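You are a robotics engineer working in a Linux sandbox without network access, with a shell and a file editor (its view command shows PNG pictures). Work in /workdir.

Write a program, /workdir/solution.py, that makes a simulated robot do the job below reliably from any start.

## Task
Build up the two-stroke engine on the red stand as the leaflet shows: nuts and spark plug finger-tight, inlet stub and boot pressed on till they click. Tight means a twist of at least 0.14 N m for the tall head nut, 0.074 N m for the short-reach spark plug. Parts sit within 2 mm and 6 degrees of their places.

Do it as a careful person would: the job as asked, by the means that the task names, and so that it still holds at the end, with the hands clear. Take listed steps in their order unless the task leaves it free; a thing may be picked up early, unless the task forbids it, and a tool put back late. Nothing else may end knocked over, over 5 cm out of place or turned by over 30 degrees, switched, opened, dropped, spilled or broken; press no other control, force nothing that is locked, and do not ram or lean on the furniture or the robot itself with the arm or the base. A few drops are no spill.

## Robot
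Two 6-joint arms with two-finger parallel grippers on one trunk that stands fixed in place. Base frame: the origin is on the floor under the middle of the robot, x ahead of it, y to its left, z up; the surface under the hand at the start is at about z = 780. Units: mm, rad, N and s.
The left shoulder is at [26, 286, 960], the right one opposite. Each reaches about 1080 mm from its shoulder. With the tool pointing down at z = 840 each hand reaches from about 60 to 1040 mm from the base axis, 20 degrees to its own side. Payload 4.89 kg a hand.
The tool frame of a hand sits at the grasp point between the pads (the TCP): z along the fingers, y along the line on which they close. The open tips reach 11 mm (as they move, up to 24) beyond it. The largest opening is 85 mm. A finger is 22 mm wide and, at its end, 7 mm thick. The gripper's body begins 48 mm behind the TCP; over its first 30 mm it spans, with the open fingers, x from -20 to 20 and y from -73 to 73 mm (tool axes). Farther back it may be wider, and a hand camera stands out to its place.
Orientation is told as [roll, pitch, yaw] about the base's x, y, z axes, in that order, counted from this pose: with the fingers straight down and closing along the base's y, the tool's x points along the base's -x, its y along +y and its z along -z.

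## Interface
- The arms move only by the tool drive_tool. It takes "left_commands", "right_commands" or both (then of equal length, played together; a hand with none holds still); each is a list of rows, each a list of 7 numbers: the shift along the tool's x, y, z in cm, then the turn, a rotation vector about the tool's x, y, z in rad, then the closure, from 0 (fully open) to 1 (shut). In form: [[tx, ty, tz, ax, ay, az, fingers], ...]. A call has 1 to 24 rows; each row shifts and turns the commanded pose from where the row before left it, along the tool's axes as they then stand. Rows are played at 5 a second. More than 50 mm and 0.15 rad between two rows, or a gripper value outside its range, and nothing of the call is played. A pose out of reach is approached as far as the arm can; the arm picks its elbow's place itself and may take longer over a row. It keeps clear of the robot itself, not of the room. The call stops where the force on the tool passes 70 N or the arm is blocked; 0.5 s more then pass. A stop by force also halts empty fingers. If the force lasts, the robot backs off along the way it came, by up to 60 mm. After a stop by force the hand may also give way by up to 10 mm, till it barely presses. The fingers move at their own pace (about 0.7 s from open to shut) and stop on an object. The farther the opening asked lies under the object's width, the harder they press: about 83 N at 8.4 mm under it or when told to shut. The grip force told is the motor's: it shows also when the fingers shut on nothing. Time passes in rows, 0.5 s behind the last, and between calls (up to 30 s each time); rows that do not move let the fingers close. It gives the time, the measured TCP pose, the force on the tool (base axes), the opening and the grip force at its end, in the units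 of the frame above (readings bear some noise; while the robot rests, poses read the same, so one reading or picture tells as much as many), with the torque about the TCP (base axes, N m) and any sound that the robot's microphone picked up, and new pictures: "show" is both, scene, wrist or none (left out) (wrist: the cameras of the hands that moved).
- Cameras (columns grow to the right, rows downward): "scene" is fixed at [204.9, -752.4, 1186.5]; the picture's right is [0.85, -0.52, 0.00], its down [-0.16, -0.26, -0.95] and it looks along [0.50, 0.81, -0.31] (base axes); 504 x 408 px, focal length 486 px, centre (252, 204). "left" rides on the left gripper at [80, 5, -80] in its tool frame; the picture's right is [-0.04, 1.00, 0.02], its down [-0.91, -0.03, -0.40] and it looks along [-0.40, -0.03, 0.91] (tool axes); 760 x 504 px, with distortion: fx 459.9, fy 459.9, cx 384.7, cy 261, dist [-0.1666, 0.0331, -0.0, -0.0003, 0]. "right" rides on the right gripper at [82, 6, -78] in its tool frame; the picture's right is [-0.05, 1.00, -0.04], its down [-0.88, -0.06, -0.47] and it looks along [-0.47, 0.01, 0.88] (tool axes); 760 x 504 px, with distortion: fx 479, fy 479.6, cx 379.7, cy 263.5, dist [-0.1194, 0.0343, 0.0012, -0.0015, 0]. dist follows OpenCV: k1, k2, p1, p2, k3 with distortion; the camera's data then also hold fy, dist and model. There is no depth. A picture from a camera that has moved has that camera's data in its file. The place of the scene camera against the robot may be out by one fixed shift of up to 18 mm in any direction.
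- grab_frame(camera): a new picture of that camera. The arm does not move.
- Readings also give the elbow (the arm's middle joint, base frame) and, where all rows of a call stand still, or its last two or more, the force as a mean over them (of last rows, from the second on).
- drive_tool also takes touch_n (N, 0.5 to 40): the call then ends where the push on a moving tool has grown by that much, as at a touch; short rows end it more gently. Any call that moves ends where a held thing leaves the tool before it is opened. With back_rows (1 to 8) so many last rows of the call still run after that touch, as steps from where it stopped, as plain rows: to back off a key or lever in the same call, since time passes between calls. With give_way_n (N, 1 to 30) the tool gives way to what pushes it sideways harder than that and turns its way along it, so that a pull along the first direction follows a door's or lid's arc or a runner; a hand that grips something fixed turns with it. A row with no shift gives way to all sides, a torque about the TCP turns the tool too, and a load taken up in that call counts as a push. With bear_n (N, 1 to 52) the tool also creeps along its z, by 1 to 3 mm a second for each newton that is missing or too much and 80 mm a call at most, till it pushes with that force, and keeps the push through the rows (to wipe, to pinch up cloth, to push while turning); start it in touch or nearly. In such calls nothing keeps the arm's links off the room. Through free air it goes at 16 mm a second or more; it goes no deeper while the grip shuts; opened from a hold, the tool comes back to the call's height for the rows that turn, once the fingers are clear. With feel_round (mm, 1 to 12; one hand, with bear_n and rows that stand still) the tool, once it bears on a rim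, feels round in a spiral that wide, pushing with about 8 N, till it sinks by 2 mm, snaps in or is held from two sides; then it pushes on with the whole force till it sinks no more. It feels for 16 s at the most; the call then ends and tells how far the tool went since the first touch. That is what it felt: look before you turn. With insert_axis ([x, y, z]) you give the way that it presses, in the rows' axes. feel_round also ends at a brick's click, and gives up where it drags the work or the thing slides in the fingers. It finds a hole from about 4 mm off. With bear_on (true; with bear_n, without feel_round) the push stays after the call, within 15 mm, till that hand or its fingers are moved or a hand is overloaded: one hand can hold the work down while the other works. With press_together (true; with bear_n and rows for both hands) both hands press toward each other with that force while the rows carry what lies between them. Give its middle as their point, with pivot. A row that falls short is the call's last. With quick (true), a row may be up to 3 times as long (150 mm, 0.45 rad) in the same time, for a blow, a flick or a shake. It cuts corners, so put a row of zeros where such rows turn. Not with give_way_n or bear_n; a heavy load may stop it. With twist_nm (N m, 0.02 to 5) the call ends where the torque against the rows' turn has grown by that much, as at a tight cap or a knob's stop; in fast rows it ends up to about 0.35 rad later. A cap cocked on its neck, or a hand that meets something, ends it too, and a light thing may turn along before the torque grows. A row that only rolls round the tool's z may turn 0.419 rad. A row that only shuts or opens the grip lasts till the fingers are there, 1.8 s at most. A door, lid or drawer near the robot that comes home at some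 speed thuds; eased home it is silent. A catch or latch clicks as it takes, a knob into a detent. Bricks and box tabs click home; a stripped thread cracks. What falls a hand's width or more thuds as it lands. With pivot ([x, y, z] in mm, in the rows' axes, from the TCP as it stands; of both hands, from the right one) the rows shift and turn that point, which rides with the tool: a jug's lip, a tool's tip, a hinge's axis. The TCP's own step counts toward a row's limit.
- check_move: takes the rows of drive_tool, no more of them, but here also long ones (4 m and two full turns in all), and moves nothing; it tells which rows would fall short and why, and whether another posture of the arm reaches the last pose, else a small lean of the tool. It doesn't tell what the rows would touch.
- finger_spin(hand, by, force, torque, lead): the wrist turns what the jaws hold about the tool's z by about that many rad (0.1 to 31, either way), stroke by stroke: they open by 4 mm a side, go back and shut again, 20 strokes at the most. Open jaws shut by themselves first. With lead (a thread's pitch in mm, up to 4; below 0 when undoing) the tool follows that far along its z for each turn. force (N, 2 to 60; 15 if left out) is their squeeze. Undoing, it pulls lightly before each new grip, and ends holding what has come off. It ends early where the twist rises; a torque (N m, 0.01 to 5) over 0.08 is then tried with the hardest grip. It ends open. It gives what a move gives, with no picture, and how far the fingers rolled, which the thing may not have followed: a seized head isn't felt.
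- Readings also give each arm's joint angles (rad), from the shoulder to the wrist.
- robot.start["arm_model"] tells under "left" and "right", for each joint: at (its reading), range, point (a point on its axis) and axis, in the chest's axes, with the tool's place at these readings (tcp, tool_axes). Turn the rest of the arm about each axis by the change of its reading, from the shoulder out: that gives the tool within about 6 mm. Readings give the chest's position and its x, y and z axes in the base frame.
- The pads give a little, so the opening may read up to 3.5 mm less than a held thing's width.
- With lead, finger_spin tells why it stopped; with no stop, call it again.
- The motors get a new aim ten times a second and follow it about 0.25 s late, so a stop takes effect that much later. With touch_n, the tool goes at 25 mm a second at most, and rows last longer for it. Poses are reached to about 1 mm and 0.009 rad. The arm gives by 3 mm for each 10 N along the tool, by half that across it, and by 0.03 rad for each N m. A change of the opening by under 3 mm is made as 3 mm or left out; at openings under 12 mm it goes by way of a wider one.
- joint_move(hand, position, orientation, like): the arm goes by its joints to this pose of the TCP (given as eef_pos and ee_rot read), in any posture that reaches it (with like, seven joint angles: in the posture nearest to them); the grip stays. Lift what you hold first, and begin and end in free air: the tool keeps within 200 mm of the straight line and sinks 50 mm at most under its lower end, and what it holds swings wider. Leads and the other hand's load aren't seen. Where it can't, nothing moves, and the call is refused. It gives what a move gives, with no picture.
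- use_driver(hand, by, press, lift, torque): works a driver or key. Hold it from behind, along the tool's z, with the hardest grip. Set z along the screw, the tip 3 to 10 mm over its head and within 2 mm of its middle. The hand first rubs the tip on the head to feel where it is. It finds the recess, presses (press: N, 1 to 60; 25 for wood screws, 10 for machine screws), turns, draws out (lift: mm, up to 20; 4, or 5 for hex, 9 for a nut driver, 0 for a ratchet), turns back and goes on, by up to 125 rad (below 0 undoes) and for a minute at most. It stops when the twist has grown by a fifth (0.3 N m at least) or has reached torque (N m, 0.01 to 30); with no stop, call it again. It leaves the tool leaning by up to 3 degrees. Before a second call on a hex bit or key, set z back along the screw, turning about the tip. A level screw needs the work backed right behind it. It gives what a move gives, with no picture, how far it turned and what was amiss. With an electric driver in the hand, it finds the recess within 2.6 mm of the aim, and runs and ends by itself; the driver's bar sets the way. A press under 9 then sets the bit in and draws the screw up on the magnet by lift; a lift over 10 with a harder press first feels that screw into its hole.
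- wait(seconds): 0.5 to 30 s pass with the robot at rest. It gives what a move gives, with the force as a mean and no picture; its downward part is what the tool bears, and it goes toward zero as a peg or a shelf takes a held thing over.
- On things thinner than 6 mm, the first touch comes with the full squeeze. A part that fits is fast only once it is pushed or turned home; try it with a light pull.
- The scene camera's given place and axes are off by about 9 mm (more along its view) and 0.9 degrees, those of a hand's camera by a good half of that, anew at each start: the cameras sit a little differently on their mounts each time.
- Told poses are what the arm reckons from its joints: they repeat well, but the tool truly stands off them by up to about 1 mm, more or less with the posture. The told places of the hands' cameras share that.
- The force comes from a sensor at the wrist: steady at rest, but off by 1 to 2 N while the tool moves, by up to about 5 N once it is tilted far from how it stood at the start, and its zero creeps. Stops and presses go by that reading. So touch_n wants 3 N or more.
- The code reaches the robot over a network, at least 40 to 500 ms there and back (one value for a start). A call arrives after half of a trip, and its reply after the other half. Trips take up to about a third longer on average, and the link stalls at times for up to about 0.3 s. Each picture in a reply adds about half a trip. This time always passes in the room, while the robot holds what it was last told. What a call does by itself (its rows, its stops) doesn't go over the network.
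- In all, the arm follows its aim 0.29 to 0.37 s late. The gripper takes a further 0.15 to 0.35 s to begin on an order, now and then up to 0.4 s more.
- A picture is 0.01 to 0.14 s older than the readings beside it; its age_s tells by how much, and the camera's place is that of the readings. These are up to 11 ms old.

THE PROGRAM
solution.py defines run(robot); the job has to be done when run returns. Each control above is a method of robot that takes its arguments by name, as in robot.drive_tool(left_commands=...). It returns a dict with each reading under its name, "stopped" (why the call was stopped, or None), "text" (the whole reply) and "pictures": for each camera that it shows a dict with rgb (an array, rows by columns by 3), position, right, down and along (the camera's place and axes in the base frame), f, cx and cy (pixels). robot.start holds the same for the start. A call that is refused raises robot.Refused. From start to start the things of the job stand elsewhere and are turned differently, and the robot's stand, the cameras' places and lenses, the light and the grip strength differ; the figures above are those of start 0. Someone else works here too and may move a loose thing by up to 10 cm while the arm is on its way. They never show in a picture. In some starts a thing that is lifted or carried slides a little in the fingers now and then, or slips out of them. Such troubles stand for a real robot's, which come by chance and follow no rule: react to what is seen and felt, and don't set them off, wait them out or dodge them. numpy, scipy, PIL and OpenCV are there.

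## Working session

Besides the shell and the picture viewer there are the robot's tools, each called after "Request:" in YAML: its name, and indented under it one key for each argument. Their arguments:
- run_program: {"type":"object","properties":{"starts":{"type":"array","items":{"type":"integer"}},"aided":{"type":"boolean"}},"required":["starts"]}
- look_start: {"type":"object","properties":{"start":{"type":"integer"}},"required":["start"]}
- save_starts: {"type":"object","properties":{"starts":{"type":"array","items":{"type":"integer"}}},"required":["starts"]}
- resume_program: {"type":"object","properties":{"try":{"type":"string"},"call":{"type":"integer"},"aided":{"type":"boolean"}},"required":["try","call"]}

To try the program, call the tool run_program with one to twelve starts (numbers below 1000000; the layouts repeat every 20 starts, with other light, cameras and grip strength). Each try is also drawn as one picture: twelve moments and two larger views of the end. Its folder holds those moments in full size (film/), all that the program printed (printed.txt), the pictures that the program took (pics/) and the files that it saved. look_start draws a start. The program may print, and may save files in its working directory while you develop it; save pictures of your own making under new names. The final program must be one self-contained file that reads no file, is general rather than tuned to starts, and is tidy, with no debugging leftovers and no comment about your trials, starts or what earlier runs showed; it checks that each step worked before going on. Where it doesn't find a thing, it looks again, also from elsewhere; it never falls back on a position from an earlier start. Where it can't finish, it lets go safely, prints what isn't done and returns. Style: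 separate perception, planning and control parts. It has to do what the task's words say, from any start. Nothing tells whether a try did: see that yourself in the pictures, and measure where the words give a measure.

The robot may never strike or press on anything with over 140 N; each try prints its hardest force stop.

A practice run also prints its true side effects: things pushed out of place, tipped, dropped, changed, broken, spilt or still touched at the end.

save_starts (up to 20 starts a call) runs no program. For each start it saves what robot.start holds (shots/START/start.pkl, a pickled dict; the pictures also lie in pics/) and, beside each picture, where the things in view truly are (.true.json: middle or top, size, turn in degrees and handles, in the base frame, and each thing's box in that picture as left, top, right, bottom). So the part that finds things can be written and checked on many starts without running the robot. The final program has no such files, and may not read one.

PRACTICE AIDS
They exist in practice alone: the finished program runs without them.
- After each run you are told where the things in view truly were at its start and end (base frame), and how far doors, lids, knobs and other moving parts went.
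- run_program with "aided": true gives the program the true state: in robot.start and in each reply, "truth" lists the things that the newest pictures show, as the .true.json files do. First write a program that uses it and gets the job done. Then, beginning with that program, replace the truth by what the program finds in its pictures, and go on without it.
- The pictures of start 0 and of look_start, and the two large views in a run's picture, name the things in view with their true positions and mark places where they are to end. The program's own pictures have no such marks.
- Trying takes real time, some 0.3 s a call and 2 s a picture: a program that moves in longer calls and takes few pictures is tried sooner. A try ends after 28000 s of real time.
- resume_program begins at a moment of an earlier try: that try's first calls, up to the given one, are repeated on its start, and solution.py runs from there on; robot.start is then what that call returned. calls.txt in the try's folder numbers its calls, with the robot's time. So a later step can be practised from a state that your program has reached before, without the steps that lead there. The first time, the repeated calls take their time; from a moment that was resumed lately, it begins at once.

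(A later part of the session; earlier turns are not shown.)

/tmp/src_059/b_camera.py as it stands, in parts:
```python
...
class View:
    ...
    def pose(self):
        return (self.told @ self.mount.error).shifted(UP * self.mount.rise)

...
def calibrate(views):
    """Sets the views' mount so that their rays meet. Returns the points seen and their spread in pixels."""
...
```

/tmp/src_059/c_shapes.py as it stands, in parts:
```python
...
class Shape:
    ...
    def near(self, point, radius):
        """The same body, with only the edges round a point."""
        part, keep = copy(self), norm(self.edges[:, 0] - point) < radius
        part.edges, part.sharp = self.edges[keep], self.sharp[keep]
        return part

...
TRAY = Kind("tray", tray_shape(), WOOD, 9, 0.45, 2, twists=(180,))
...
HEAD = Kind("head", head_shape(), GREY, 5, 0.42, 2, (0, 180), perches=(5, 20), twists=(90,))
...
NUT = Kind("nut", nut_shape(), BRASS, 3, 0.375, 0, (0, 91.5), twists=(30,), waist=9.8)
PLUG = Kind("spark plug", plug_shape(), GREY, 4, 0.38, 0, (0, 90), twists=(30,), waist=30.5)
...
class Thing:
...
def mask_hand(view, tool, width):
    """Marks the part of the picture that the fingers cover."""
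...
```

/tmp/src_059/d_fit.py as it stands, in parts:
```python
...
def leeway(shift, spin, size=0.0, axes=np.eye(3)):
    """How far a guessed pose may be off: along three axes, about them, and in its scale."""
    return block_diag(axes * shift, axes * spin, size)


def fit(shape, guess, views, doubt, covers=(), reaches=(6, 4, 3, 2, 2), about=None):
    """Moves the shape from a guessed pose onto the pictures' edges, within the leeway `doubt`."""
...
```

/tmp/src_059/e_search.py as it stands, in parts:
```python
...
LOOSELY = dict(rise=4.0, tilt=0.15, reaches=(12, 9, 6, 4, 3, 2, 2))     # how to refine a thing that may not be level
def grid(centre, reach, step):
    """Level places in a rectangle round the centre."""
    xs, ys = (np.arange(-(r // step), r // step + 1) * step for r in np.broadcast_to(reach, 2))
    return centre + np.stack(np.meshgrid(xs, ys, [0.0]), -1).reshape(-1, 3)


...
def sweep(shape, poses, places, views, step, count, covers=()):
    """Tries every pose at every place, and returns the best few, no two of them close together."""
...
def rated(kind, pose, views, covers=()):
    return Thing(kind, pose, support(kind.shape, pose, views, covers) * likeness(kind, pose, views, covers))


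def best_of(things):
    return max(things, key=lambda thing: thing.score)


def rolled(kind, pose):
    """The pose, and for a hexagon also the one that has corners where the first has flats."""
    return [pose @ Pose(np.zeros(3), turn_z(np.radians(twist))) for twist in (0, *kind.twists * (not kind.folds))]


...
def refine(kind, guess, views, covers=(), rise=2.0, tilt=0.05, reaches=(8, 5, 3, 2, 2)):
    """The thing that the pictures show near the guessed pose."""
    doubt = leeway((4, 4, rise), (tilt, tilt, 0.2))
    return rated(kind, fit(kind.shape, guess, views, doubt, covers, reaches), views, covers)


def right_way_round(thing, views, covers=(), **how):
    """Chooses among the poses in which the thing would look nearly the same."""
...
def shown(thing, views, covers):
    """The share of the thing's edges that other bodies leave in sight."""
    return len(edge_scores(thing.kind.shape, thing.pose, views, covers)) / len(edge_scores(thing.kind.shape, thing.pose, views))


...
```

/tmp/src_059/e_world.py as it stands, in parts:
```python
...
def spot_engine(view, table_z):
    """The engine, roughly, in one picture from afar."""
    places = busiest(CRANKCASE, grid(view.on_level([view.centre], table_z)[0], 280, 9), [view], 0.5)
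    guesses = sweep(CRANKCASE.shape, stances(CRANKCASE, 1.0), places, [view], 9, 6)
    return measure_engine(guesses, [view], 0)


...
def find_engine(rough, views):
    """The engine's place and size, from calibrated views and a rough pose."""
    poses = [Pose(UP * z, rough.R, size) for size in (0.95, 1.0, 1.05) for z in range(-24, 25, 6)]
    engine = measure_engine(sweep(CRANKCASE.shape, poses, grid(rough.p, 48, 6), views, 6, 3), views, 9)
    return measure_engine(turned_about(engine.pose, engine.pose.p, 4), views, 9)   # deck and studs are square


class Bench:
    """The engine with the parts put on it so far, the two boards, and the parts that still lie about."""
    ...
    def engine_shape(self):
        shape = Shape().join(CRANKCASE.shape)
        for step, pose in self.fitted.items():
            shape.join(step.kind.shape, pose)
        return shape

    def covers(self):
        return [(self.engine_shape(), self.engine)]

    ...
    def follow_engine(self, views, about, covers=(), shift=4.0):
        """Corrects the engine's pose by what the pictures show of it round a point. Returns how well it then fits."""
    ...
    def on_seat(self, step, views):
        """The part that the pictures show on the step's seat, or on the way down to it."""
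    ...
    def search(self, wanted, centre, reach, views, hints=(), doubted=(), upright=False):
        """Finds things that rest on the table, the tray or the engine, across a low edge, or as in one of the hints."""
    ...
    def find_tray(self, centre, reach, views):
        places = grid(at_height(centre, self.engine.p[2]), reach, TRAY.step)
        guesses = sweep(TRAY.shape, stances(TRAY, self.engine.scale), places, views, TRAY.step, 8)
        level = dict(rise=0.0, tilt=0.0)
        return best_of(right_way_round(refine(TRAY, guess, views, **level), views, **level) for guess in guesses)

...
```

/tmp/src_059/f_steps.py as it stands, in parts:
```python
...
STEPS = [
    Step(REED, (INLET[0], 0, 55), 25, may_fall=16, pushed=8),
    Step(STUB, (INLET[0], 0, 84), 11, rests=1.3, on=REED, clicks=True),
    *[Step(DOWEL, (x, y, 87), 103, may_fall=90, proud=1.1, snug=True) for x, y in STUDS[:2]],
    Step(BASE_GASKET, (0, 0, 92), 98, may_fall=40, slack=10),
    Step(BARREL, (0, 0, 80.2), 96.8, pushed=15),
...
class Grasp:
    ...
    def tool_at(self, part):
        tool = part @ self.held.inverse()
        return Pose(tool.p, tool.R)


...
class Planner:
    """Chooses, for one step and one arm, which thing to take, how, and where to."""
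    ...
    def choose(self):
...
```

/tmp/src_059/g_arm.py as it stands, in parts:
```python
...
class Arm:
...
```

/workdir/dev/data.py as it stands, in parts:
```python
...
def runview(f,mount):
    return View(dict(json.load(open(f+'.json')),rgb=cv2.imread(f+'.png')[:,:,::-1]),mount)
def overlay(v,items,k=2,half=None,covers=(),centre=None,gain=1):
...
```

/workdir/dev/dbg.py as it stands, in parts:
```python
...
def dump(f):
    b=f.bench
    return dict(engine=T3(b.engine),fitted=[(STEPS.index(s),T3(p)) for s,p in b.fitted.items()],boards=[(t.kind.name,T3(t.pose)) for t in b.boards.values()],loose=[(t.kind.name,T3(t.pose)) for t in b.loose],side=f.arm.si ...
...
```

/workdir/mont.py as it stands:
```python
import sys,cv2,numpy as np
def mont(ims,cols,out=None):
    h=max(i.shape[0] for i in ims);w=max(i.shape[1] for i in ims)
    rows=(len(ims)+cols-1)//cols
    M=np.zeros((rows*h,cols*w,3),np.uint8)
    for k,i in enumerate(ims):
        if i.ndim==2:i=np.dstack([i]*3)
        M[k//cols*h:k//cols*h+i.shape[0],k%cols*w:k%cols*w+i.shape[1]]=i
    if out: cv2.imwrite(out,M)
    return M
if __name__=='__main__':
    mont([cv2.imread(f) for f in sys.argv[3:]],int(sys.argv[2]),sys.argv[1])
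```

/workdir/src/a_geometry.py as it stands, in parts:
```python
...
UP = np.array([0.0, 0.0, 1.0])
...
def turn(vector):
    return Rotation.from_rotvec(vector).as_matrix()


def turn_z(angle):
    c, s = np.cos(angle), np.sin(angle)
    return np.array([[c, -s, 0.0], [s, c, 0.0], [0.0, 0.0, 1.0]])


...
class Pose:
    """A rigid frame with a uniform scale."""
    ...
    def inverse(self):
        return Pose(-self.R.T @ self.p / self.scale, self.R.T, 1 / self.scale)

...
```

```bash
cd /workdir/dev && cat > c347.py <<'EOF'
from data import *
d='/workdir/runs/060_start347'
fs=[f for f in glob.glob(d+'/pics/*.png') if 'scene' not in f and '/000_' not in f]; fs.sort(key=lambda f:int(os.path.basename(f).split('_')[0]))
class R0: start=pickle.load(open('/workdir/shots/347/start.pkl','rb'))
A={s:Arm(R0,s) for s in ('left','right')}
def get(i):
    a=A['right' if 'right' in fs[i] else 'left']; v=runview(fs[i][:-4],a.mount)
    mask_hand(v,v.told@a.camera.inverse(),85.); return v
cf='/tmp/c347.pkl'
if not os.path.exists(cf):
    V=[get(i) for i in range(11)]
    rough=spot_engine(V[0],780.).pose
    calibrate(V[:6]); e=find_engine(rough,V[1:6]); calibrate(V); e=find_engine(e.pose,V[1:6])
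    b=Bench(e.pose); t=b.find_tray(e.pose.p+(-40,-260,0),150,V[6:7]); t=b.find_tray(t.pose.p,72,V[6:])
    W=[get(i) for i in range(11,20)]; calibrate(W); el=find_engine(e.pose,W[5:]); rise=(e.pose(UP*90)-el.pose(UP*90))[2]
    T3=lambda p:(p.p,p.R,p.scale)
    pickle.dump(dict(e=T3(e.pose),t=T3(t.pose),m={s:T3(a.mount.error) for s,a in A.items()},rise=rise),open(cf,'wb'))
C=pickle.load(open(cf,'rb'))
for s,a in A.items(): a.mount.error=Pose(*C['m'][s])
A['left'].mount.rise=C['rise']
b=Bench(Pose(*C['e'])); b.boards[TRAY]=Thing(TRAY,Pose(*C['t']))
L=pickle.load(open('/workdir/runs/058_start339/log.pkl','rb'))
b.fitted={STEPS[i]:Pose(*p) for i,p in L['states'][16]['fitted']}
EOF
cat > t74.py <<'EOF'
from c347 import *
st=STEPS[16]; print(C)
V=[get(i) for i in (118,119)]
tg=b.seat(st)(UP*PLUG.height); e0=b.engine
print('follow',b.follow_engine(V,tg,[(PLUG.shape,b.seat(st))]),b.engine.p-e0.p)
s=b.on_seat(st,V); print('on seat',s.sureness,(b.seat(st).inverse()@s.pose).p)
def askew(st,V):
    seat,kind=b.seat(st),st.kind
    poses=[Pose(np.zeros(3),turn(turn_z(k*np.pi/12)[:,0]*tilt)@seat.R,seat.scale) for k in range(24) for tilt in np.arange(.2,1.1,.12)]
    places=np.vstack([grid(seat(UP*z),9,3) for z in np.arange(st.rests,st.meets+12,3)])
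    G=sweep(kind.shape,poses,places,V,3,4)
    return best_of(right_way_round(refine(kind,g,V,b.covers(),**LOOSELY),V,b.covers()) for g in G)
ims=[]
for idx in ((118,119),(120,121,122,123),(128,129,130),(131,132,133)):
    V=[get(i) for i in idx]; t=time.time(); s=askew(st,V); r=b.seat(st).inverse()@s.pose
    print(idx,'%.2f'%s.sureness,r.p,r.axis,np.degrees(r.tilt),s.middle,'%.1fs'%(time.time()-t),'shown',shown(s,V,b.covers()))
    f=b.search({PLUG:1},s.middle,24,V,[s.pose]); print('   search',[(round(x.sureness,2),x.middle,np.degrees(x.pose.tilt)) for x in f])
    ims+=[overlay(v,[(PLUG.shape,s.pose)],2,150,b.covers()) for v in V[:3]]
while len(ims)%4: ims.append(ims[0]*0)
cv2.imwrite('/workdir/v/a.png',np.vstack([np.hstack(ims[i:i+4]) for i in range(0,len(ims),4)]))
EOF
time python3 t74.py
```

```text
{'e': (array([672.75,  80.86, 784.77]), array([[-0.06,  1.  ,  0.  ],
       [-1.  , -0.06,  0.  ],
       [ 0.  ,  0.  ,  1.  ]]), np.float64(0.9765179622143612)), 't': (array([ 633.4 , -168.11,  784.77]), array([[-0.14,  0.99,  0.  ],
       [-0.99, -0.14,  0.  ],
       [ 0.  ,  0.  ,  1.  ]]), np.float64(0.9765179622143612)), 'm': {'left': (array([ 0.91, -2.94, -3.43]), array([[ 1., -0., -0.],
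       [ 0.,  1., -0.],
       [ 0.,  0.,  1.]]), 1.0), 'right': (array([ 3.84, -2.6 , -2.96]), array([[ 1.  , -0.01, -0.  ],
       [ 0.01,  1.  , -0.  ],
       [ 0.  ,  0.  ,  1.  ]]), 1.0)}, 'rise': np.float64(1.0820580270147957)}
follow 0.5417739563185379 [-0.29 -0.99  0.  ]
on seat 0.5893998680983535 [-0.41  0.07  9.17]
(118, 119) 1.64 [-3.61  8.35 11.61] [ 0.4  -0.69  0.6 ] 52.876942266184194 [658.87  72.66 971.6 ] 2.0s shown 0.9956896551724138
   search [(np.float64(1.67), array([658.86,  72.67, 971.64]), np.float64(52.88542406231073))]
(120, 121, 122, 123) 1.64 [-3.62  8.17 12.2 ] [ 0.4  -0.69  0.6 ] 53.364861526930795 [658.57  72.58 971.97] 4.2s shown 0.897982062780269
   search [(np.float64(1.65), array([658.6 ,  72.6 , 971.94]), np.float64(53.246323382721556))]
(128, 129, 130) 1.65 [-3.55  7.96 12.19] [ 0.41 -0.69  0.6 ] 53.11899395417563 [658.53  72.37 972.07] 2.4s shown 0.9582542694497154
   search [(np.float64(1.71), array([658.53,  72.32, 972.06]), np.float64(53.11905744162458))]
(131, 132, 133) 1.63 [-3.36  8.31 12.23] [ 0.4  -0.69  0.6 ] 53.14435147885716 [658.8   72.26 972.09] 2.5s shown 0.9446494464944649
   search [(np.float64(1.68), array([658.81,  72.22, 972.08]), np.float64(53.12138569559872))]
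real	1m21.384s
user	1m22.902s
sys	0m1.444s
```

View /workdir/v/a.png

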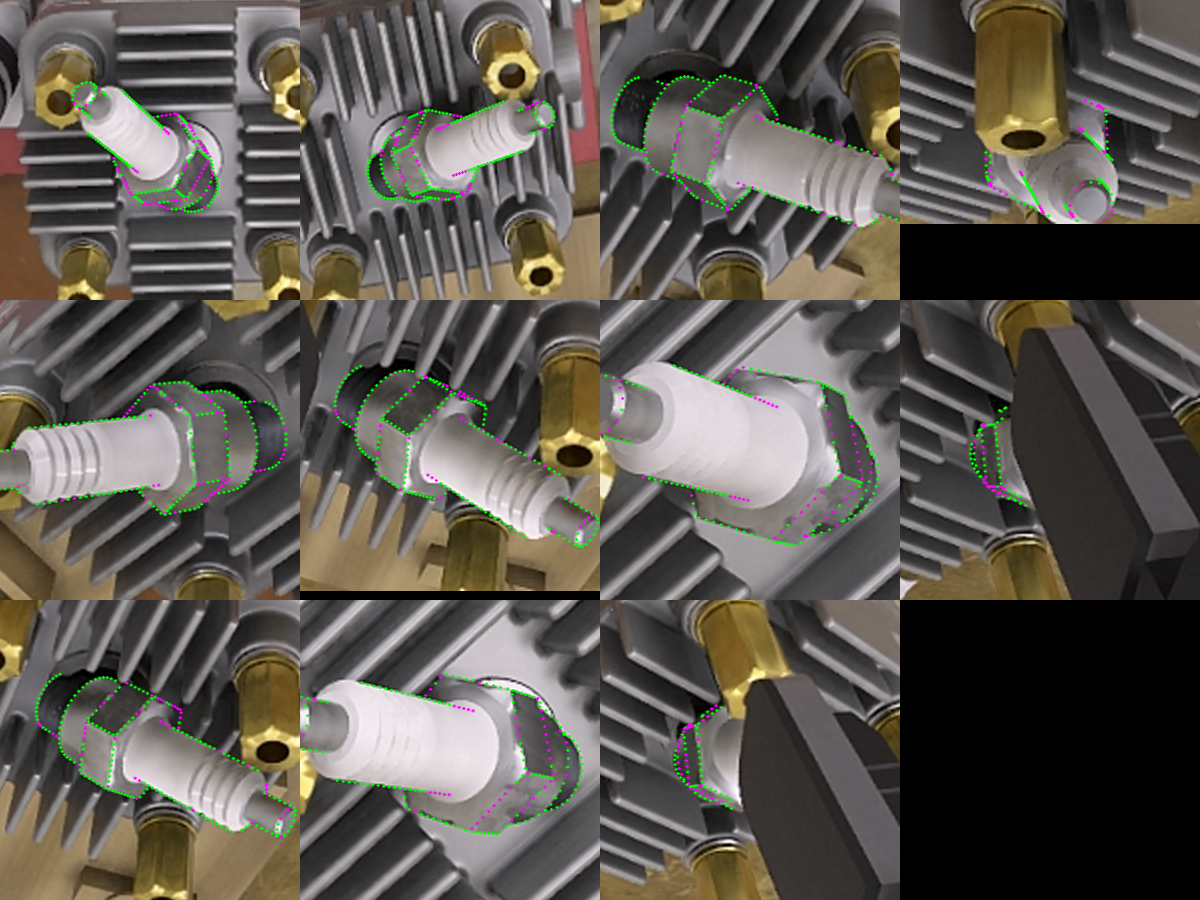

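```bash
cd /workdir && sed -n 60,374p src/f_steps.py
```

```text
            extra = 0.5 * sum(ranks) + 0.3 * (sign * angle < 0)
            found.append(Grip(width, sign * angle, height, past, sign * aside, cost + extra, wall=sign * wall, **rest))


ACROSS = np.pi / 2
SCRAPES = [Grip(15, angle, 3.7, 3.3, -8, cost, scraping=True) for angle, cost in ((-1.2, 10.0), (-1.0, 14.0))]
GASKET_GRIPS = (grips(76, [0], [0], [3.2], sides=4) + grips(76, [0.25, 0.45], [0], [4], cost=1.5, sides=4)
                + grips(76, [0.7, 0.95], [0], [3], [0, -6], 4.0, sides=4)
                + grips(76, [0], [0], [3.2, 2], [0, 10, 20], 4.0, sides=4) + [replace(grip, width=76, sides=4) for grip in SCRAPES])
GRIPS = {
    REED: grips(21.7, [0], [33], [2.5]) + grips(21.7, [0.6, 1.0], [35], [3.5], [7], 1.0)
    + grips(46, [0, 0.6, 0.9, 1.25, 1.75, 2.3, 2.7], [27], [4], [0, 7], 1.5, sides=2)
    + grips(40, [0, 0.6, 0.9, 1.25, 1.75, 2.3, 2.7], [27], [4], [0, 7], 1.5, sides=2, phase=ACROSS),
    STUB: grips(30.6, [0], [17, 24], [5], [0, 6]) + grips(30.6, [0.5, 0.85, 1.1], [22], [4], cost=1.0)
    + grips(30.6, [ACROSS, 2.3], [16], [4], cost=2.0) + grips(32, [ACROSS], [16], [0], cost=2.0, endwise=True),
    DOWEL: grips(9.9, [0.5], [10.5, 11.5], [2.5], [4, 7]) + grips(9.9, [0], [9, 12], [3], [0, 7], 1.0)
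    + grips(9.9, [1.25, ACROSS, 1.0, 0.7], [9], [1.5], cost=1.0) + grips(14, [ACROSS], [7], [1], [0, 7], 2.0, endwise=True),
    BASE_GASKET: GASKET_GRIPS,
    BARREL: grips(24.4, [0], [59], [4], sides=4, wall=29.8) + grips(24.4, [0.3, 0.45], [66], [4], cost=1.5, sides=4, wall=29.8),
    HEAD_GASKET: GASKET_GRIPS,
    HEAD: grips(22.9, [0], [17], [4], sides=2, wall=30.8) + grips(22.9, [0.3, 0.45], [19], [4], cost=1.5, sides=2, wall=30.8),
    WASHER: grips(15, [0], [0], [2], [0, 4, 7]) + grips(15, [0.5, 0.9], [0.8], [2], cost=3.0) + SCRAPES,
    NUT: grips(14, [0, 0.5], [14], [5, 2], [0, 7]) + grips(14, [1.25, 1.07], [10, 13], [1.5])
    + grips(14, [1.25, 1.07], [15.5], [1.5], cost=7.0)
    + grips(14, [ACROSS], [10], [1.5], [0, 8, -8, 13, -13], 1.0) + grips(14, [2.07, 2.3], [7], [1], cost=1.5)
    + grips(14, [0.7, 2.45], [10], [1], cost=3.5) + grips(20, [ACROSS], [10], [1, -2.5], [0, 7], 1.5, endwise=True),
    PLUG: grips(12.4, [0], [46], [6]) + grips(12.4, [1.07, 0.85, 1.25], [42, 47], [4, 1.5])
    + grips(12.4, [ACROSS], [40], [2], [0, 8], 1.5) + grips(23, [ACROSS], [22], [3], [0, 7, -7], 2.0)
    + grips(61, [ACROSS], [30.5], [3], [0, 7], 3.0, endwise=True),
    BOOT: grips(19, [0], [38], [6]) + grips(19, [1.07, 0.85, 1.25], [33, 37], [4, 1.5])
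    + grips(20.6, [ACROSS, 2.07, 2.3], [20, 10, 32], [3], cost=1.5) + grips(44, [ACROSS], [22], [2], [0, 7], 8.0, endwise=True),
}
RIGHTING_GRIPS = {              # across the whole casting, where the jaws open that far
    BARREL: grips(84, [2.3, 2.55], [23], [5], sides=2, phase=ACROSS) + grips(84, [0.8, 1.0], [66], [5], sides=4),
    HEAD: grips(84, [2.45], [6], [4], sides=4),
}
SQUEEZE = {STUB: 4.5, BOOT: 5, HEAD_GASKET: 3, BARREL: 4.5, HEAD: 4.5, REED: 7, DOWEL: 8, WASHER: 7, NUT: 8, PLUG: 8}
PRESSES = {                     # where the fingertips go on a part's top to press it down
    REED: grips(12, [0], [40], [0]),
    STUB: grips(20, [0], [32], [0]),
    DOWEL: grips(9.9, [0.5, 0.7], [13], [2.5], [4, 0]),
    BASE_GASKET: grips(52, [0, 0.3], [1.2], [0], sides=4),
    BARREL: grips(44, [0, 0.3], [79], [0], sides=4),
    HEAD_GASKET: grips(46, [0, 0.3], [1.2], [0], sides=4),
    HEAD: grips(46, [0, 0.3], [23.6], [0], sides=4),
    WASHER: grips(7.5, [0], [1.6], [0]),
    BOOT: grips(0, [0], [44], [0]),
}
FLAT_TIPS, LEANING_TIPS = grips(0, [0], [0], [0], sides=12), grips(0, [0.3, 0.55], [5.5], [0], sides=12)
CRAMP = {7: 0.0, 4: 0.3, 2.5: 0.8, 1.5: 2.0, 0.5: 5.0, 0: 9.0, -1.5: 20.0}   # cost of having so many mm to spare


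@dataclass
class Grasp:
    grip: Grip
    held: Pose                  # the part in the tool's frame
    cost: float
    opening: float = OPEN

    @property
    def width(self):
        return self.grip.width * self.held.scale

    def tool_at(self, part):
        tool = part @ self.held.inverse()
        return Pose(tool.p, tool.R)


@dataclass
class Placing:
    part: Pose
    fall: float                 # how far over that pose the fingers have to let go
    cost: float


@dataclass
class Transfer:
    cost: float = np.inf
    thing: Thing = None
    grasp: Grasp = None
    placing: Placing = None
    to_seat: bool = True


def cheapest(options, default=None):
    return min(options, key=lambda option: option.cost, default=default)


def by_cost(options):
    return sorted(options, key=lambda option: option.cost)


def grasps(thing, choices):
    """The ways to put these grips on the thing from above with the fingers closing about level, the best first."""
    pose, found = thing.pose, []
    for grip in choices:
        first = heading(pose.R[2]) if grip.sides > 4 else grip.phase
        for k in range(grip.sides):
            R = tool_axes(first + 2 * np.pi * k / grip.sides, grip.angle) @ turn_z(ACROSS * grip.endwise)
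            _, closing, down = (pose.R @ R)[2]
            if abs(closing) < 0.36 and down < (-0.3 if grip.scraping else -0.6):
                spot = (UP * grip.height + grip.wall * R[:, 1]) * pose.scale
                tool = Pose(spot - R @ [grip.aside, 0, tip_reach(grip.width * pose.scale) - grip.past], R)
                cost = grip.cost + 12 * abs(closing) + 3 * (1 + down) * grip.endwise
                found.append(Grasp(grip, replace(tool.inverse(), scale=pose.scale), cost))
    return by_cost(found)


def makeshifts(thing):
    """Holds between any two opposite points of the thing. They are just good enough to get it out of a corner."""
    for yaw, lean in product(np.arange(24) * np.pi / 12, (0, -0.45, 0.45, -0.8, 0.8, -1.1)):
        R = tool_axes(heading(thing.pose.axis) + yaw, lean)
        skin = thing.skin @ R
        one, other = (skin[np.abs(skin[:, 1] - end) < 0.5].mean(0) for end in (skin[:, 1].min(), skin[:, 1].max()))
        skew, width, stagger = np.abs(other - one)
        slant, play, past = np.hypot(skew, stagger) / width, 8 - skew / 2, 2.5 + stagger / 2
        if slant < 0.35 and play > 0 and width < OPEN - 4:
            for side in (0, 1, -1):
                tool = Pose(R @ ((one + other) / 2 - [side * play, 0, tip_reach(width) - past]), R)
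                grip = Grip(width / thing.pose.scale, 0, 0, past, side * play, 5 + 12 * slant + abs(lean) + abs(side))
                yield Grasp(grip, tool.inverse() @ thing.pose, grip.cost)


def with_room(grasp, thing, linkage, relief, gaps=(8, 4)):
    """The grasp with the opening that fits where the thing lies, and what that costs; None if there is no room."""
    tool, found = grasp.tool_at(thing.pose), []
    if grasp.width < OPEN - 1.5 and linkage.reaches(tool) and linkage.reaches(tool.shifted(UP * 40)):
        shut = arm_points(linkage, tool, grasp.width)
        for gap, extra in zip(gaps, (0.0, 0.8)):
            opening = min(grasp.width + gap, OPEN)
            points = arm_points(linkage, tool, opening)
            for margin, cramp in CRAMP.items():
                if relief.rise(points, margin) < 0.6 and relief.rise(shut, min(margin, 0)) < 0.6:
                    found.append(replace(grasp, opening=opening, cost=grasp.cost + extra + cramp + linkage.strain(tool)))
                    break
    return cheapest(found)


def placings(grasp, poses, may_fall, linkage, relief):
    """Those of the poses to which the part can be taken when it is held so."""
    for pose in poses:
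        tool = grasp.tool_at(pose)
        above = tool.shifted(UP * (relief.heights(pose.p[None], 40)[0] + 15 - pose.p[2]))
        if linkage.reaches(tool) and linkage.reaches(above):
            points = arm_points(linkage, tool, min(grasp.width + 7, OPEN))
            least = max(0.0, relief.rise(arm_points(linkage, tool, grasp.width)))
            blind = relief.rise(above(np.linspace(CAMERA, grasp.held(UP * 5), 40)), 4) > 0
            strain = linkage.strain(above) + 10 * max(0.0, tool.axis[2] + 0.4) + 1.5 * blind
            for margin in (7, 4, 2.5, 1.5):
                fall = max(least, relief.rise(points, margin))
                if fall <= may_fall + 0.6:
                    yield Placing(pose, fall, CRAMP[margin] + 0.12 * fall + strain)


def rests_for(thing, grasp):
    """The poses, each over the origin, in which the thing may be set down when it is held so."""
    kind = thing.kind
    if kind is REED:            # it lies in several ways, and stands upright only in its nest
        lying = np.radians(list(zip(kind.tilts, kind.sides))[1:-1])
        turns = [turn_y(tilt) @ turn_z(half - side) for tilt, side in lying for half in (0, np.pi)]
    else:
        aim = thing.pose.tilt - ACROSS if kind is BARREL else min(thing.pose.tilt, ACROSS)
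        tilt = min(np.radians(kind.tilts), key=lambda tilt: abs(tilt - aim))
        if kind is HEAD:        # it is stood on an edge, from which it tips onto its foot
            tilt = 1.13
        turns = [turn_y(tilt) @ turn_z(-heading(grasp.held.R[2] if grasp.grip.angle else -thing.pose.R[2]))]
    return [resting(kind, R, thing.pose.scale) for R in turns if R[2] @ grasp.held.R[2] < -0.2]


def following(tool, before, after):
    """The tool's pose for a thing that turns out to lie otherwise."""
    R = rolled_like(before.kind, after.pose, before.pose).R @ before.pose.R.T
    return Pose(after.middle + R @ (tool.p - before.middle), R @ tool.R)


def turned_about(pose, middle, count):
    """The pose, turned in so many even steps about the upright through a point."""
    turns = [turn_z(2 * np.pi * k / count) for k in range(count)]
    return [Pose(middle - R @ middle, R) @ pose for R in turns]


def foothold(bench, linkage, tips, cost, busy=np.zeros((1, 3))):
    """A pose that sets the shut fingertips on the bare spot of the tray that costs least, clear of the `busy` places."""
    tray, busy = bench.boards[TRAY].pose, KDTree(busy)
    relief = bench.relief(tray.p, 1.0)
    spots = tray(grid(UP * BOARD_Z, 96, 6))
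    spots = spots[(relief.heights(spots, 13) < spots[:, 2] + 0.5) & np.isfinite(cost(spots))]
    for spot in spots[np.argsort(cost(spots))]:
        patch = Thing(TRAY, Pose(spot))
        for grasp in grasps(patch, tips):
            tool = grasp.tool_at(patch.pose)
            points = arm_points(linkage, tool, 0)
            if linkage.reaches(tool) and relief.rise(points, 2.5) < 0.6:
                if all(np.isinf(busy.query(points + UP * z, distance_upper_bound=30)[0]).all() for z in (0, 60, 120)):
                    return tool


def bracing(bench, linkage, point, way, busy):
    """A pose in which shut fingers hold the tray down against a push at a point."""
    def cost(spots):
        return np.where(norm(spots - point) > 130, norm(np.cross(spots - point, way)) + 0.3 * norm(spots - point), np.inf)

    return foothold(bench, linkage, LEANING_TIPS, cost, busy)


class Planner:
    """Chooses, for one step and one arm, which thing to take, how, and where to."""

    def __init__(self, bench, step, linkage, failed=()):
        self.bench, self.step, self.linkage, self.failed = bench, step, linkage, failed
        seat = bench.seat(step).shifted(UP * step.rests * bench.engine.scale)
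        self.seats = turned_about(seat, seat.p, step.kind.folds or 24)
        self.relief = bench.relief(seat.p, 0.5)
        self._placings = {}

    def ranked(self, thing, options):
        """These ways to take the thing, the best first; those like one that has failed in this step count as worse."""
        def penalty(grasp):
            return sum((grip == grasp.grip) + (grasp.tool_at(thing.pose).R[:, 1] @ tool.R[:, 1]) ** 8 for grip, tool in self.failed)

        return by_cost(replace(grasp, cost=grasp.cost + penalty(grasp)) for grasp in options)

    def roomy(self, thing, options, relief):
        return by_cost(filter(None, (with_room(grasp, thing, self.linkage, relief) for grasp in self.ranked(thing, options))))

    def pressing(self, gaps=(0,)):
        """How to put the fingertips on the seated part; None if there is no room for that."""
        part = Thing(self.step.kind, self.bench.seat(self.step).shifted(UP * 2))
        options = (with_room(grasp, part, self.linkage, self.relief, gaps) for grasp in grasps(part, PRESSES[part.kind]))
        return cheapest(filter(None, options))

    def placing(self, grasp):
        return cheapest(placings(grasp, self.seats, self.step.may_fall * self.bench.engine.scale, self.linkage, self.relief))

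    def direct(self, thing, relief):
        """The best way to take the thing straight to its seat."""
        best = Transfer()
        for grasp in self.ranked(thing, grasps(thing, GRIPS[thing.kind])):
            key = (grasp.grip, tuple(grasp.held.R[0].round(2)) if thing.kind.folds else None)
            if grasp.cost >= best.cost:
                break
            if key not in self._placings:
                self._placings[key] = not grasp.grip.scraping and self.placing(grasp)
            placing = self._placings[key]
            grasp = placing and grasp.cost + placing.cost < best.cost and with_room(grasp, thing, self.linkage, relief)
            if grasp and grasp.cost + placing.cost < best.cost:
                best = Transfer(grasp.cost + placing.cost, thing, grasp)
        return replace(best, placing=self.placing(best.grasp)) if best.grasp else best

    def carries(self, thing, options, spots, relief):
        """The ways to take the thing with one of these grasps to one of these spots, the best first."""
        found = []
        for grasp, (spot, crowding) in product(options, spots):
            for rest in [pose for rest in rests_for(thing, grasp) for pose in turned_about(rest.shifted(spot), spot, 8)]:
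                way = relief.rise(rest(thing.kind.shape.skin)) < 8 and cheapest(placings(grasp, [rest], 1.5, self.linkage, relief))
                if way:
                    found.append(Transfer(2.0 + grasp.cost + crowding + way.cost, thing, grasp, way, False))
        return by_cost(found)

    def moves(self, thing):
        """The ways to take the thing to a free spot, the best first, and the relief round those spots."""
        kind, relief = thing.kind, self.bench.relief(thing.middle, 0.5, thing)
        options = self.roomy(thing, grasps(thing, GRIPS[kind]), relief)[:3]
        if kind not in PERCHES and cheapest(options, Transfer()).cost > 6:
            options += self.roomy(thing, makeshifts(thing), relief)[:3]
        spots = self.bench.free_perches(thing) if kind in PERCHES else self.bench.free_spots(thing, 3)
        relief = self.bench.relief(spots[0][0], 0.5, thing) if spots else None
        return self.carries(thing, options, spots, relief), relief

    def righting(self, thing):
        """The best way to set a toppled casting down again about where it lies, a stage nearer to upright."""
        relief = self.bench.relief(thing.middle, 0.5, *self.bench.of_kind(thing.kind))
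        place = at_height(thing.middle, thing.skin[:, 2].min() + 5)
        options = self.roomy(thing, grasps(thing, RIGHTING_GRIPS[thing.kind]), relief)[:6]
        spots = [(spot, norm(spot - place) / 50) for spot in grid(place, 30, 30) if place[2] < relief.table_z + 25]
        for move in self.carries(thing, options, spots, relief)[:60]:
            if move.placing.part.tilt < 1.3 or self.righting(Thing(thing.kind, move.placing.part)).thing:
                return move
        return Transfer()

    def detour(self, thing, twice=True):
        """The best way to move the thing to a free spot, from which it is easier to take to its seat."""
        def costed(moves, then):
            return [replace(move, cost=move.cost + then(Thing(thing.kind, move.placing.part)).cost) for move in moves]

        moves, relief = self.moves(thing)
        righted, head_down = ([move for move in moves if (move.placing.part.tilt > 1.7) == down] for down in (False, True))
        best = cheapest([Transfer(), *costed(righted[:16], lambda moved: self.direct(moved, relief))])
        if twice and best.cost > 12:
            best = cheapest([best, *costed(head_down[:8], lambda moved: self.detour(moved, False))])
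        return best

    def choose(self):
        things = self.bench.of_kind(self.step.kind)
        best = cheapest([self.direct(thing, self.bench.relief(thing.middle, 0.5, thing)) for thing in things], Transfer())
        for thing in things:
            if thing.kind in CASTINGS:
                best = best if best.thing else self.righting(thing)
            elif best.cost > 5:
                best = cheapest([best, self.detour(thing)])
        for thing, other in product(things, self.bench.loose):
            if best.cost > 7 and 0 < norm(other.middle - thing.middle) < 70 and len(other.kind.tilts) > 1:
                best = cheapest([best, self.clearing(thing, other)])
        return best

    def clearing(self, thing, other):
        """Moves another thing out of the way of the one that is wanted."""
        freed = self.direct(thing, self.bench.relief(thing.middle, 0.5, thing, other))
        if freed.cost > 4.5:
            return Transfer()
        move = cheapest(self.moves(other)[0], Transfer())
        return replace(move, cost=move.cost + freed.cost)
```

```bash
cd /workdir/dev && grep -h "^END\|^STEP 16" ../runs/058_*/printed.txt | tr '\n' ';'; echo; cat > t75.py <<'EOF'
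from c347 import *
st=STEPS[16]
V=[get(i) for i in (118,119)]
b.follow_engine(V,b.seat(st)(UP*PLUG.height),[(PLUG.shape,b.seat(st))])
def askew(b,st,V):
    seat,kind=b.seat(st),st.kind
    poses=[Pose(np.zeros(3),turn(turn_z(k*np.pi/12)[:,0]*tilt)@seat.R,seat.scale) for k in range(24) for tilt in np.arange(.2,1.1,.12)]
    places=np.vstack([grid(seat(UP*z),9,3) for z in np.arange(st.rests,st.meets+12,3)])
    G=sweep(kind.shape,poses,places,V,3,4)
    return best_of(right_way_round(refine(kind,g,V,b.covers(),**LOOSELY),V,b.covers()) for g in G)
s=askew(b,st,V); b.loose=[s]
for side,a in A.items():
    t=Planner(b,st,a.linkage).choose()
    print(side,t.cost,t.to_seat,t.grasp and (t.grasp.grip,t.grasp.cost,t.grasp.opening,t.grasp.tool_at(s.pose).R[2]))
b.loose=[]
c=b.boards[TRAY].pose.p+(150,-150,0)
f=b.search({PLUG:2},c,220,[get(i) for i in range(196,200)]); print([(round(x.sureness,2),x.middle) for x in f])
for idx in ((200,201,202),(203,204,205),(207,208,209)):
    g=b.search({PLUG:1},f[0].middle,24,[get(i) for i in idx],[f[0].pose]); print(idx,[(round(x.sureness,2),x.middle) for x in g])
EOF
time python3 t75.py
```

```text
STEP 16 spark plug t 1479 call 739 real 4138;END real 4864 step 17 ;STEP 16 spark plug t 1373 call 714 real 4316;END real 5003 step 17 ;STEP 16 spark plug t 1831 call 798 real 5067;END real 5972 step 17 ;STEP 16 spark plug t 1668 call 722 real 4654;END real 5383 step 17 ;STEP 16 spark plug t 1520 call 808 real 4479;END real 5235 step 17 ;STEP 16 spark plug t 1558 call 823 real 4343;END real 5085 step 17 ;STEP 16 spark plug t 1419 call 790 real 4311;END real 4984 step 17 ;STEP 16 spark plug t 1476 call 742 real 4463;END real 5174 step 17 ;STEP 16 spark plug t 1733 call 811 real 4956;END real 5684 step 17 ;STEP 16 spark plug t 1581 call 782 real 4439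;END real 5245 step 17 ;STEP 16 spark plug t 1483 call 752 real 5183;END real 5860 step 17 ;
left 2.1119008430524793 True (Grip(width=12.4, angle=0.85, height=47, past=1.5, aside=0, cost=1.5, sides=24, wall=0.0, endwise=False, phase=0.0, scraping=False), np.float64(1.6599639815529437), np.float64(20.108822731458076), array([ 0.07, -0.  , -1.  ]))
right 5.653060421990943 False (Grip(width=12.4, angle=-1.07, height=47, past=1.5, aside=0, cost=1.3, sides=24, wall=-0.0, endwise=False, phase=0.0, scraping=False), np.float64(1.300059055581274), np.float64(20.108822731458076), array([ 0.15, -0.  , -0.99]))
[(np.float64(0.84), array([ 962.66, -308.34,  794.81])), (np.float64(0.82), array([ 953.39, -287.72,  798.89]))]
(200, 201, 202) [(np.float64(0.95), array([ 983.14, -307.15,  803.22]))]
(203, 204, 205) [(np.float64(0.91), array([ 984.84, -307.52,  801.77]))]
(207, 208, 209) [(np.float64(0.77), array([ 976.88, -311.37,  805.33]))]
real	0m43.296s
user	0m43.482s
sys	0m0.492s
```

```bash
cd /workdir/dev && cat > t76.py <<'EOF'
from c347 import *
import c347
st=STEPS[16]
def get(i,w=85.):
    a=A['right' if 'right' in fs[i] else 'left']; v=runview(fs[i][:-4],a.mount); v.tool=v.told@a.camera.inverse()
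    mask_hand(v,v.tool,w); return v
V=[get(i) for i in (112,113)]
print(b.follow_engine(V,b.seat(STEPS[15])(UP*NUT.height)),b.seat(st).p)
hs=[s for s in b.fitted if s.kind is HEAD][0]; print('head rel',b.fitted[hs].p)
W=[get(i) for i in (112,113,118,119)]
h=refine(HEAD,b.engine@b.fitted[hs],W,(),rise=.01,tilt=.001); print('head',h.sureness,(b.engine.inverse()@h.pose).p,h.pose.p)
ims=[overlay(v,[(HEAD.shape,h.pose)],3,200) for v in W[:2]]
for i in (116,117):
    v=get(i,12.); g=b.seat(st)@Pose(UP*(st.meets+14))
    poses=[fit(PLUG.shape,p,[v],leeway((1,1,2),(.03,.03,.3)),b.covers(),(10,7,5,3,2,2)) for p in rolled(PLUG,g)]
    t=best_of(rated(PLUG,p,[v],b.covers()) for p in poses); print(i,'tool',v.tool.p,v.tool.R[2],'plug',t.sureness,t.pose.p-b.seat(st).p,t.pose.axis,'held',(v.tool.inverse()@t.pose)(UP*42),(v.tool.inverse()@t.pose).axis)
    ims.append(overlay(v,[(PLUG.shape,t.pose),(b.engine_shape().near(UP*190,60),b.engine)],1.3,200,centre=t.pose(UP*15)))
cv2.imwrite('/workdir/v/a.png',np.vstack([np.hstack(ims[i:i+2]) for i in range(0,len(ims),2)]))
EOF
time python3 t76.py; cd ../runs; for d in 058_* 040_*; do echo -n "$d: "; sed -n '/^STEP 16/,/^STEP 17/p' $d/printed.txt | grep "plan \|lower aim\|fe3\|hand #" | sed 's/^ *//' | cut -c1-75 | tr '\n' '|' | sed 's/  */ /g'; echo; done
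```

```text
0.5248205586861368 [672.35  80.59 942.28]
head rel [ -0.37  -0.95 160.4 ]
head 1.192194722354228 [  0.08  -1.14 160.4 ] [671.96  80.14 941.4 ]
116 tool [ 657.91   72.12 1016.1 ] [-0.88 -0.01 -0.48] plug 1.2280476586654456 [ 0.69 -1.44 22.92] [-0.    0.01  1.  ] held [ 0.6  -0.1  19.45] [-0.88  0.   -0.48]
117 tool [ 656.78   72.28 1016.83] [-0.88 -0.01 -0.47] plug 1.1680390207612417 [ 0.13 -0.13 23.84] [-0.   -0.01  1.  ] held [ 0.27  0.17 19.93] [-0.88 -0.02 -0.48]
058_start320: plan seat [ 555. -322. 799.] 0.0/0.0 a1.07 h42 p4 s0 open 8.0 fall 0.0|hand #117 0.52 [-0.19 0.55 -0.11] [ 0. -0. -0.] w11.2/62|hand #118 0.62 [-0.01 -0.2 -0.01] [ 0. -0. -0.] w11.2/62|lower aim [ 0.23 -0.56] left -1.1 meets 2.7 fall 0.0|
058_start323: plan seat [ 624. -352. 792.] 0.2/0.2 a1.07 h42 p4 s0 open 8.0 fall 0.0|hand #112 0.51 [-0.14 -0.39 -0.08] [ 0. -0. -0.] w11.5/40|hand #113 0.51 [-0.06 0.54 -0.03] [-0. 0. 0.] w11.5/40|lower aim [-0.69 -0.23] left -0.6 meets 2.7 fall 0.0|
058_start324: plan seat [ 690. -329. 800.] 0.0/0.0 a1.07 h42 p4 s0 open 8.0 fall 0.0|plan seat [ 691. -333. 800.] 0.0/0.0 a1.07 h42 p4 s0 open 8.0 fall 0.0|hand #141 0.53 [-0.15 0.19 -0.08] [ 0. -0. -0.] w12.5/44|hand #142 0.55 [0.67 0.27 0.35] [ 0. -0. -0.] w12.5/44|lower aim [-0.23 -0.49] left -1.8 meets 3.0 fall 0.0|
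058_start325: plan seat [ 626. -429. 804.] 0.0/0.0 a1.07 h42 p4 s0 open 8.0 fall 0.0|hand #112 0.52 [0.11 0.26 0.06] [ 0. 0. -0.] w11.2/44|hand #113 0.51 [-0.21 -0.11 -0.11] [-0. 0. 0.] w11.2/44|lower aim [0.28 0.28] left -1.4 meets 2.7 fall 0.0|
058_start326: plan seat [ 573. -303. 794.] 0.1/0.1 a1.07 h42 p4 s0 open 8.0 fall 0.0|hand #129 0.51 [0.13 0.26 0.07] [-0. -0. 0.] w11.0/31|hand #130 0.62 [-0.06 0.02 -0.03] [ 0. 0. -0.] w11.0/31|lower aim [0.1 0.45] left -0.7 meets 2.7 fall 0.0|
058_start330: plan seat [ 585. -331. 798.] 0.0/0.0 a1.07 h42 p4 s0 open 8.0 fall 0.0|hand #129 0.43 [0.13 0.28 0.07] [-0. -0. 0.] w12.8/40|hand #130 0.47 [ 0.29 -0.32 0.16] [-0. -0. 0.] w12.8/40|lower aim [-0.14 0.04] left -2.0 meets 3.1 fall 0.0|
058_start332: plan seat [ 620. -378. 800.] 0.6/0.3 a-1.07 h42 p4 s0 open 8.0 fall 0.0|plan seat [ 615. -375. 800.] 0.6/0.3 a-1.07 h42 p4 s0 open 8.0 fall 0.0|hand #118 0.52 [ 0.17 -0. -0.09] [ 0. -0. 0.] w11.5/36|hand #119 0.51 [-0.05 -0.42 0.02] [-0. -0. -0.] w11.3/36|lower aim [-0.49 -0.49] left -0.9 meets 2.7 fall 0.0|
058_start334: plan seat [ 422. -370. 807.] 0.2/0.2 a1.07 h42 p4 s0 open 8.0 fall 0.0|hand #114 0.67 [0.23 0.06 0.12] [-0. -0. 0.] w11.7/50|hand #115 0.64 [ 0.06 -0.1 0.03] [-0. 0. 0.] w11.7/50|lower aim [-0.3 -0.23] left -1.6 meets 2.8 fall 0.0|
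058_start336: plan seat [ 747. -337. 804.] 1.0/1.0 a1.07 h47 p4 s0 open 8.0 fall 0.0|hand #124 0.49 [-0.03 -0.06 -0.02] [-0. 0. 0.] w12.0/58|hand #125 0.56 [-0.07 0.17 -0.04] [ 0. -0. -0.] w12.0/58|lower aim [-0.18 0.06] left 0.6 meets 3.0 fall 0.0|
058_start337: plan seat [ 627. -263. 792.] 0.2/0.2 a1.07 h42 p4 s0 open 8.0 fall 0.0|hand #125 0.50 [0.53 0.14 0.28] [-0. -0. 0.] w12.2/43|hand #126 0.56 [ 0.24 -0.01 0.13] [ 0. -0. -0.] w12.2/44|lower aim [0.71 0.46] left -2.2 meets 3.0 fall 0.0|
058_start339: plan seat [ 591. -261. 803.] 1.3/1.3 a1.07 h47 p1.5 s0 open 8.0 fall 0.0|hand #108 0.60 [-0.17 0.16 -0.09] [-0. -0. 0.] w11.5/89|hand #109 0.54 [-0. -0.05 -0. ] [-0. -0. 0.] w11.5/89|lower aim [0.14 0.04] left -1.3 meets 2.8 fall 0.0|
040_start260: plan seat [ 554. -322. 798.] 0.0/0.0 a1.07 h42 p4 s0 open 8.0 fall 0.0|hand #115 0.49 [0.04 0.1 0.02] [ 0. -0. -0.] w11.2/46|hand #116 0.55 [ 0.46 -0.2 0.25] [ 0. 0. -0.] w11.2/46|lower aim [0.25 0.05] left -0.4 meets 2.7 fall 0.0|
040_start263: plan seat [ 624. -353. 790.] 0.2/0.2 a1.07 h42 p4 s0 open 8.0 fall 0.0|plan seat [ 625. -357. 790.] 0.2/0.2 a1.07 h42 p4 s0 open 8.0 fall 0.0|hand #112 0.52 [0.01 0.02 0.01] [-0. -0. 0.] w11.2/42|hand #113 0.59 [-0.05 0.01 -0.02] [-0. -0. 0.] w11.2/42|lower aim [0.15 0.15] left 0.1 meets 2.7 fall 0.0|
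040_start264: plan seat [ 691. -329. 800.] 0.0/0.0 a1.07 h42 p4 s0 open 8.0 fall 0.0|hand #136 0.57 [ 0.25 -0.11 0.13] [ 0. -0. -0.] w12.5/31|hand #137 0.55 [-0.08 0.18 -0.04] [ 0. -0. -0.] w12.5/30|lower aim [ 0.26 -0.22] left -1.7 meets 3.0 fall 0.0|
040_start267: 
040_start269: plan seat [ 560. -246. 797.] 0.2/0.2 a1.07 h42 p4 s0 open 8.0 fall 0.0|hand #123 0.55 [0.19 0.01 0.1 ] [-0. -0. 0.] w11.6/49|hand #124 0.55 [0.63 0.01 0.33] [ 0. -0. -0.] w11.6/49|lower aim [-0.14 0.18] left -1.2 meets 2.8 fall 0.0|
040_start270: plan seat [ 586. -332. 797.] 0.0/0.0 a1.07 h42 p4 s0 open 8.0 fall 0.0|hand #119 0.46 [0.38 0.05 0.2 ] [-0. -0. 0.] w12.9/28|hand #120 0.45 [0.36 0.24 0.19] [-0. -0. 0.] w12.9/27|lower aim [-0.04 0.12] left -1.3 meets 3.1 fall 0.0|
040_start271: plan seat [ 645. -237. 801.] 2.5/1.6 a1.25 h42 p1.5 s0 open 8.0 fall 0.0|hand #163 0.60 [-0.03 0.47 -0.01] [-0. -0. 0.] w11.5/40|hand #164 0.65 [ 0.15 -0.03 0.05] [ 0. 0. -0.] w11.5/40|lower aim [-0.26 -0.36] left 0.6 meets 2.8 fall 0.0|
040_start272: plan seat [ 619. -376. 800.] 0.6/0.3 a-1.07 h42 p4 s0 open 8.0 fall 0.0|hand #135 0.59 [ 0.07 -0.06 -0.04] [-0. -0. -0.] w11.2/59|hand #136 0.62 [-0.14 0.2 0.07] [ 0. -0. 0.] w11.2/59|lower aim [ 0.34 -0.45] left 0.5 meets 2.7 fall 0.0|
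040_start274: plan seat [ 422. -371. 806.] 0.2/0.2 a1.07 h42 p4 s0 open 8.0 fall 0.0|plan seat [ 428. -367. 806.] 0.2/0.2 a1.07 h42 p4 s0 open 8.0 fall 0.0|hand #160 0.45 [ 0.14 -0.27 0.07] [-0. -0. 0.] w11.7/36|hand #161 0.51 [ 0.4 -0.18 0.28] [-0.5 1.2 0.8] w11.7/36|lower aim [ 0. -0.05] left 0.5 meets 2.8 fall 0.0|
040_start276: plan seat [ 746. -337. 803.] 1.0/1.0 a1.07 h47 p4 s0 open 8.0 fall 0.0|hand #132 0.52 [ 0.15 -0.13 0.08] [ 0. -0. -0.] w12.5/48|hand #133 0.55 [ 0.34 -0.02 0.19] [ 0. -0. -0.] w12.5/48|lower aim [ 0.37 -0.37] left -0.9 meets 3.0 fall 0.0|
040_start277: plan seat [ 628. -263. 792.] 0.2/0.2 a1.07 h42 p4 s0 open 8.0 fall 0.0|hand #141 0.52 [-0.18 0.17 -0.1 ] [-0. -0. 0.] w12.2/52|hand #142 0.59 [-0.06 0.35 -0.03] [-0. -0. 0.] w12.2/52|lower aim [0.32 0.01] left -1.6 meets 3.0 fall 0.0|
040_start278: plan DETOUR spark plug [ 699. -134. 792.] 5.1/3.0 a1.57 h30.5 p3 s0 E open|hand #110 0.59 [ 0.08 -0.3 0. ] [ 0. -0. -0.] w61.1/46|plan seat [ 676. -193. 792.] 0.0/0.0 a1.07 h42 p4 s0 open 8.0 fall 0.0|hand #112 0.50 [-0.49 0.1 -0.27] [-0. -0. 0.] w12.0/40|hand #113 0.54 [ 0.4 -0.18 0.22] [ 0. -0. -0.] w12.0/40|lower aim [0.21 0.69] left -1.4 meets 2.9 fall 0.0|
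real	0m2.896s
user	0m2.946s
sys	0m0.144s
```

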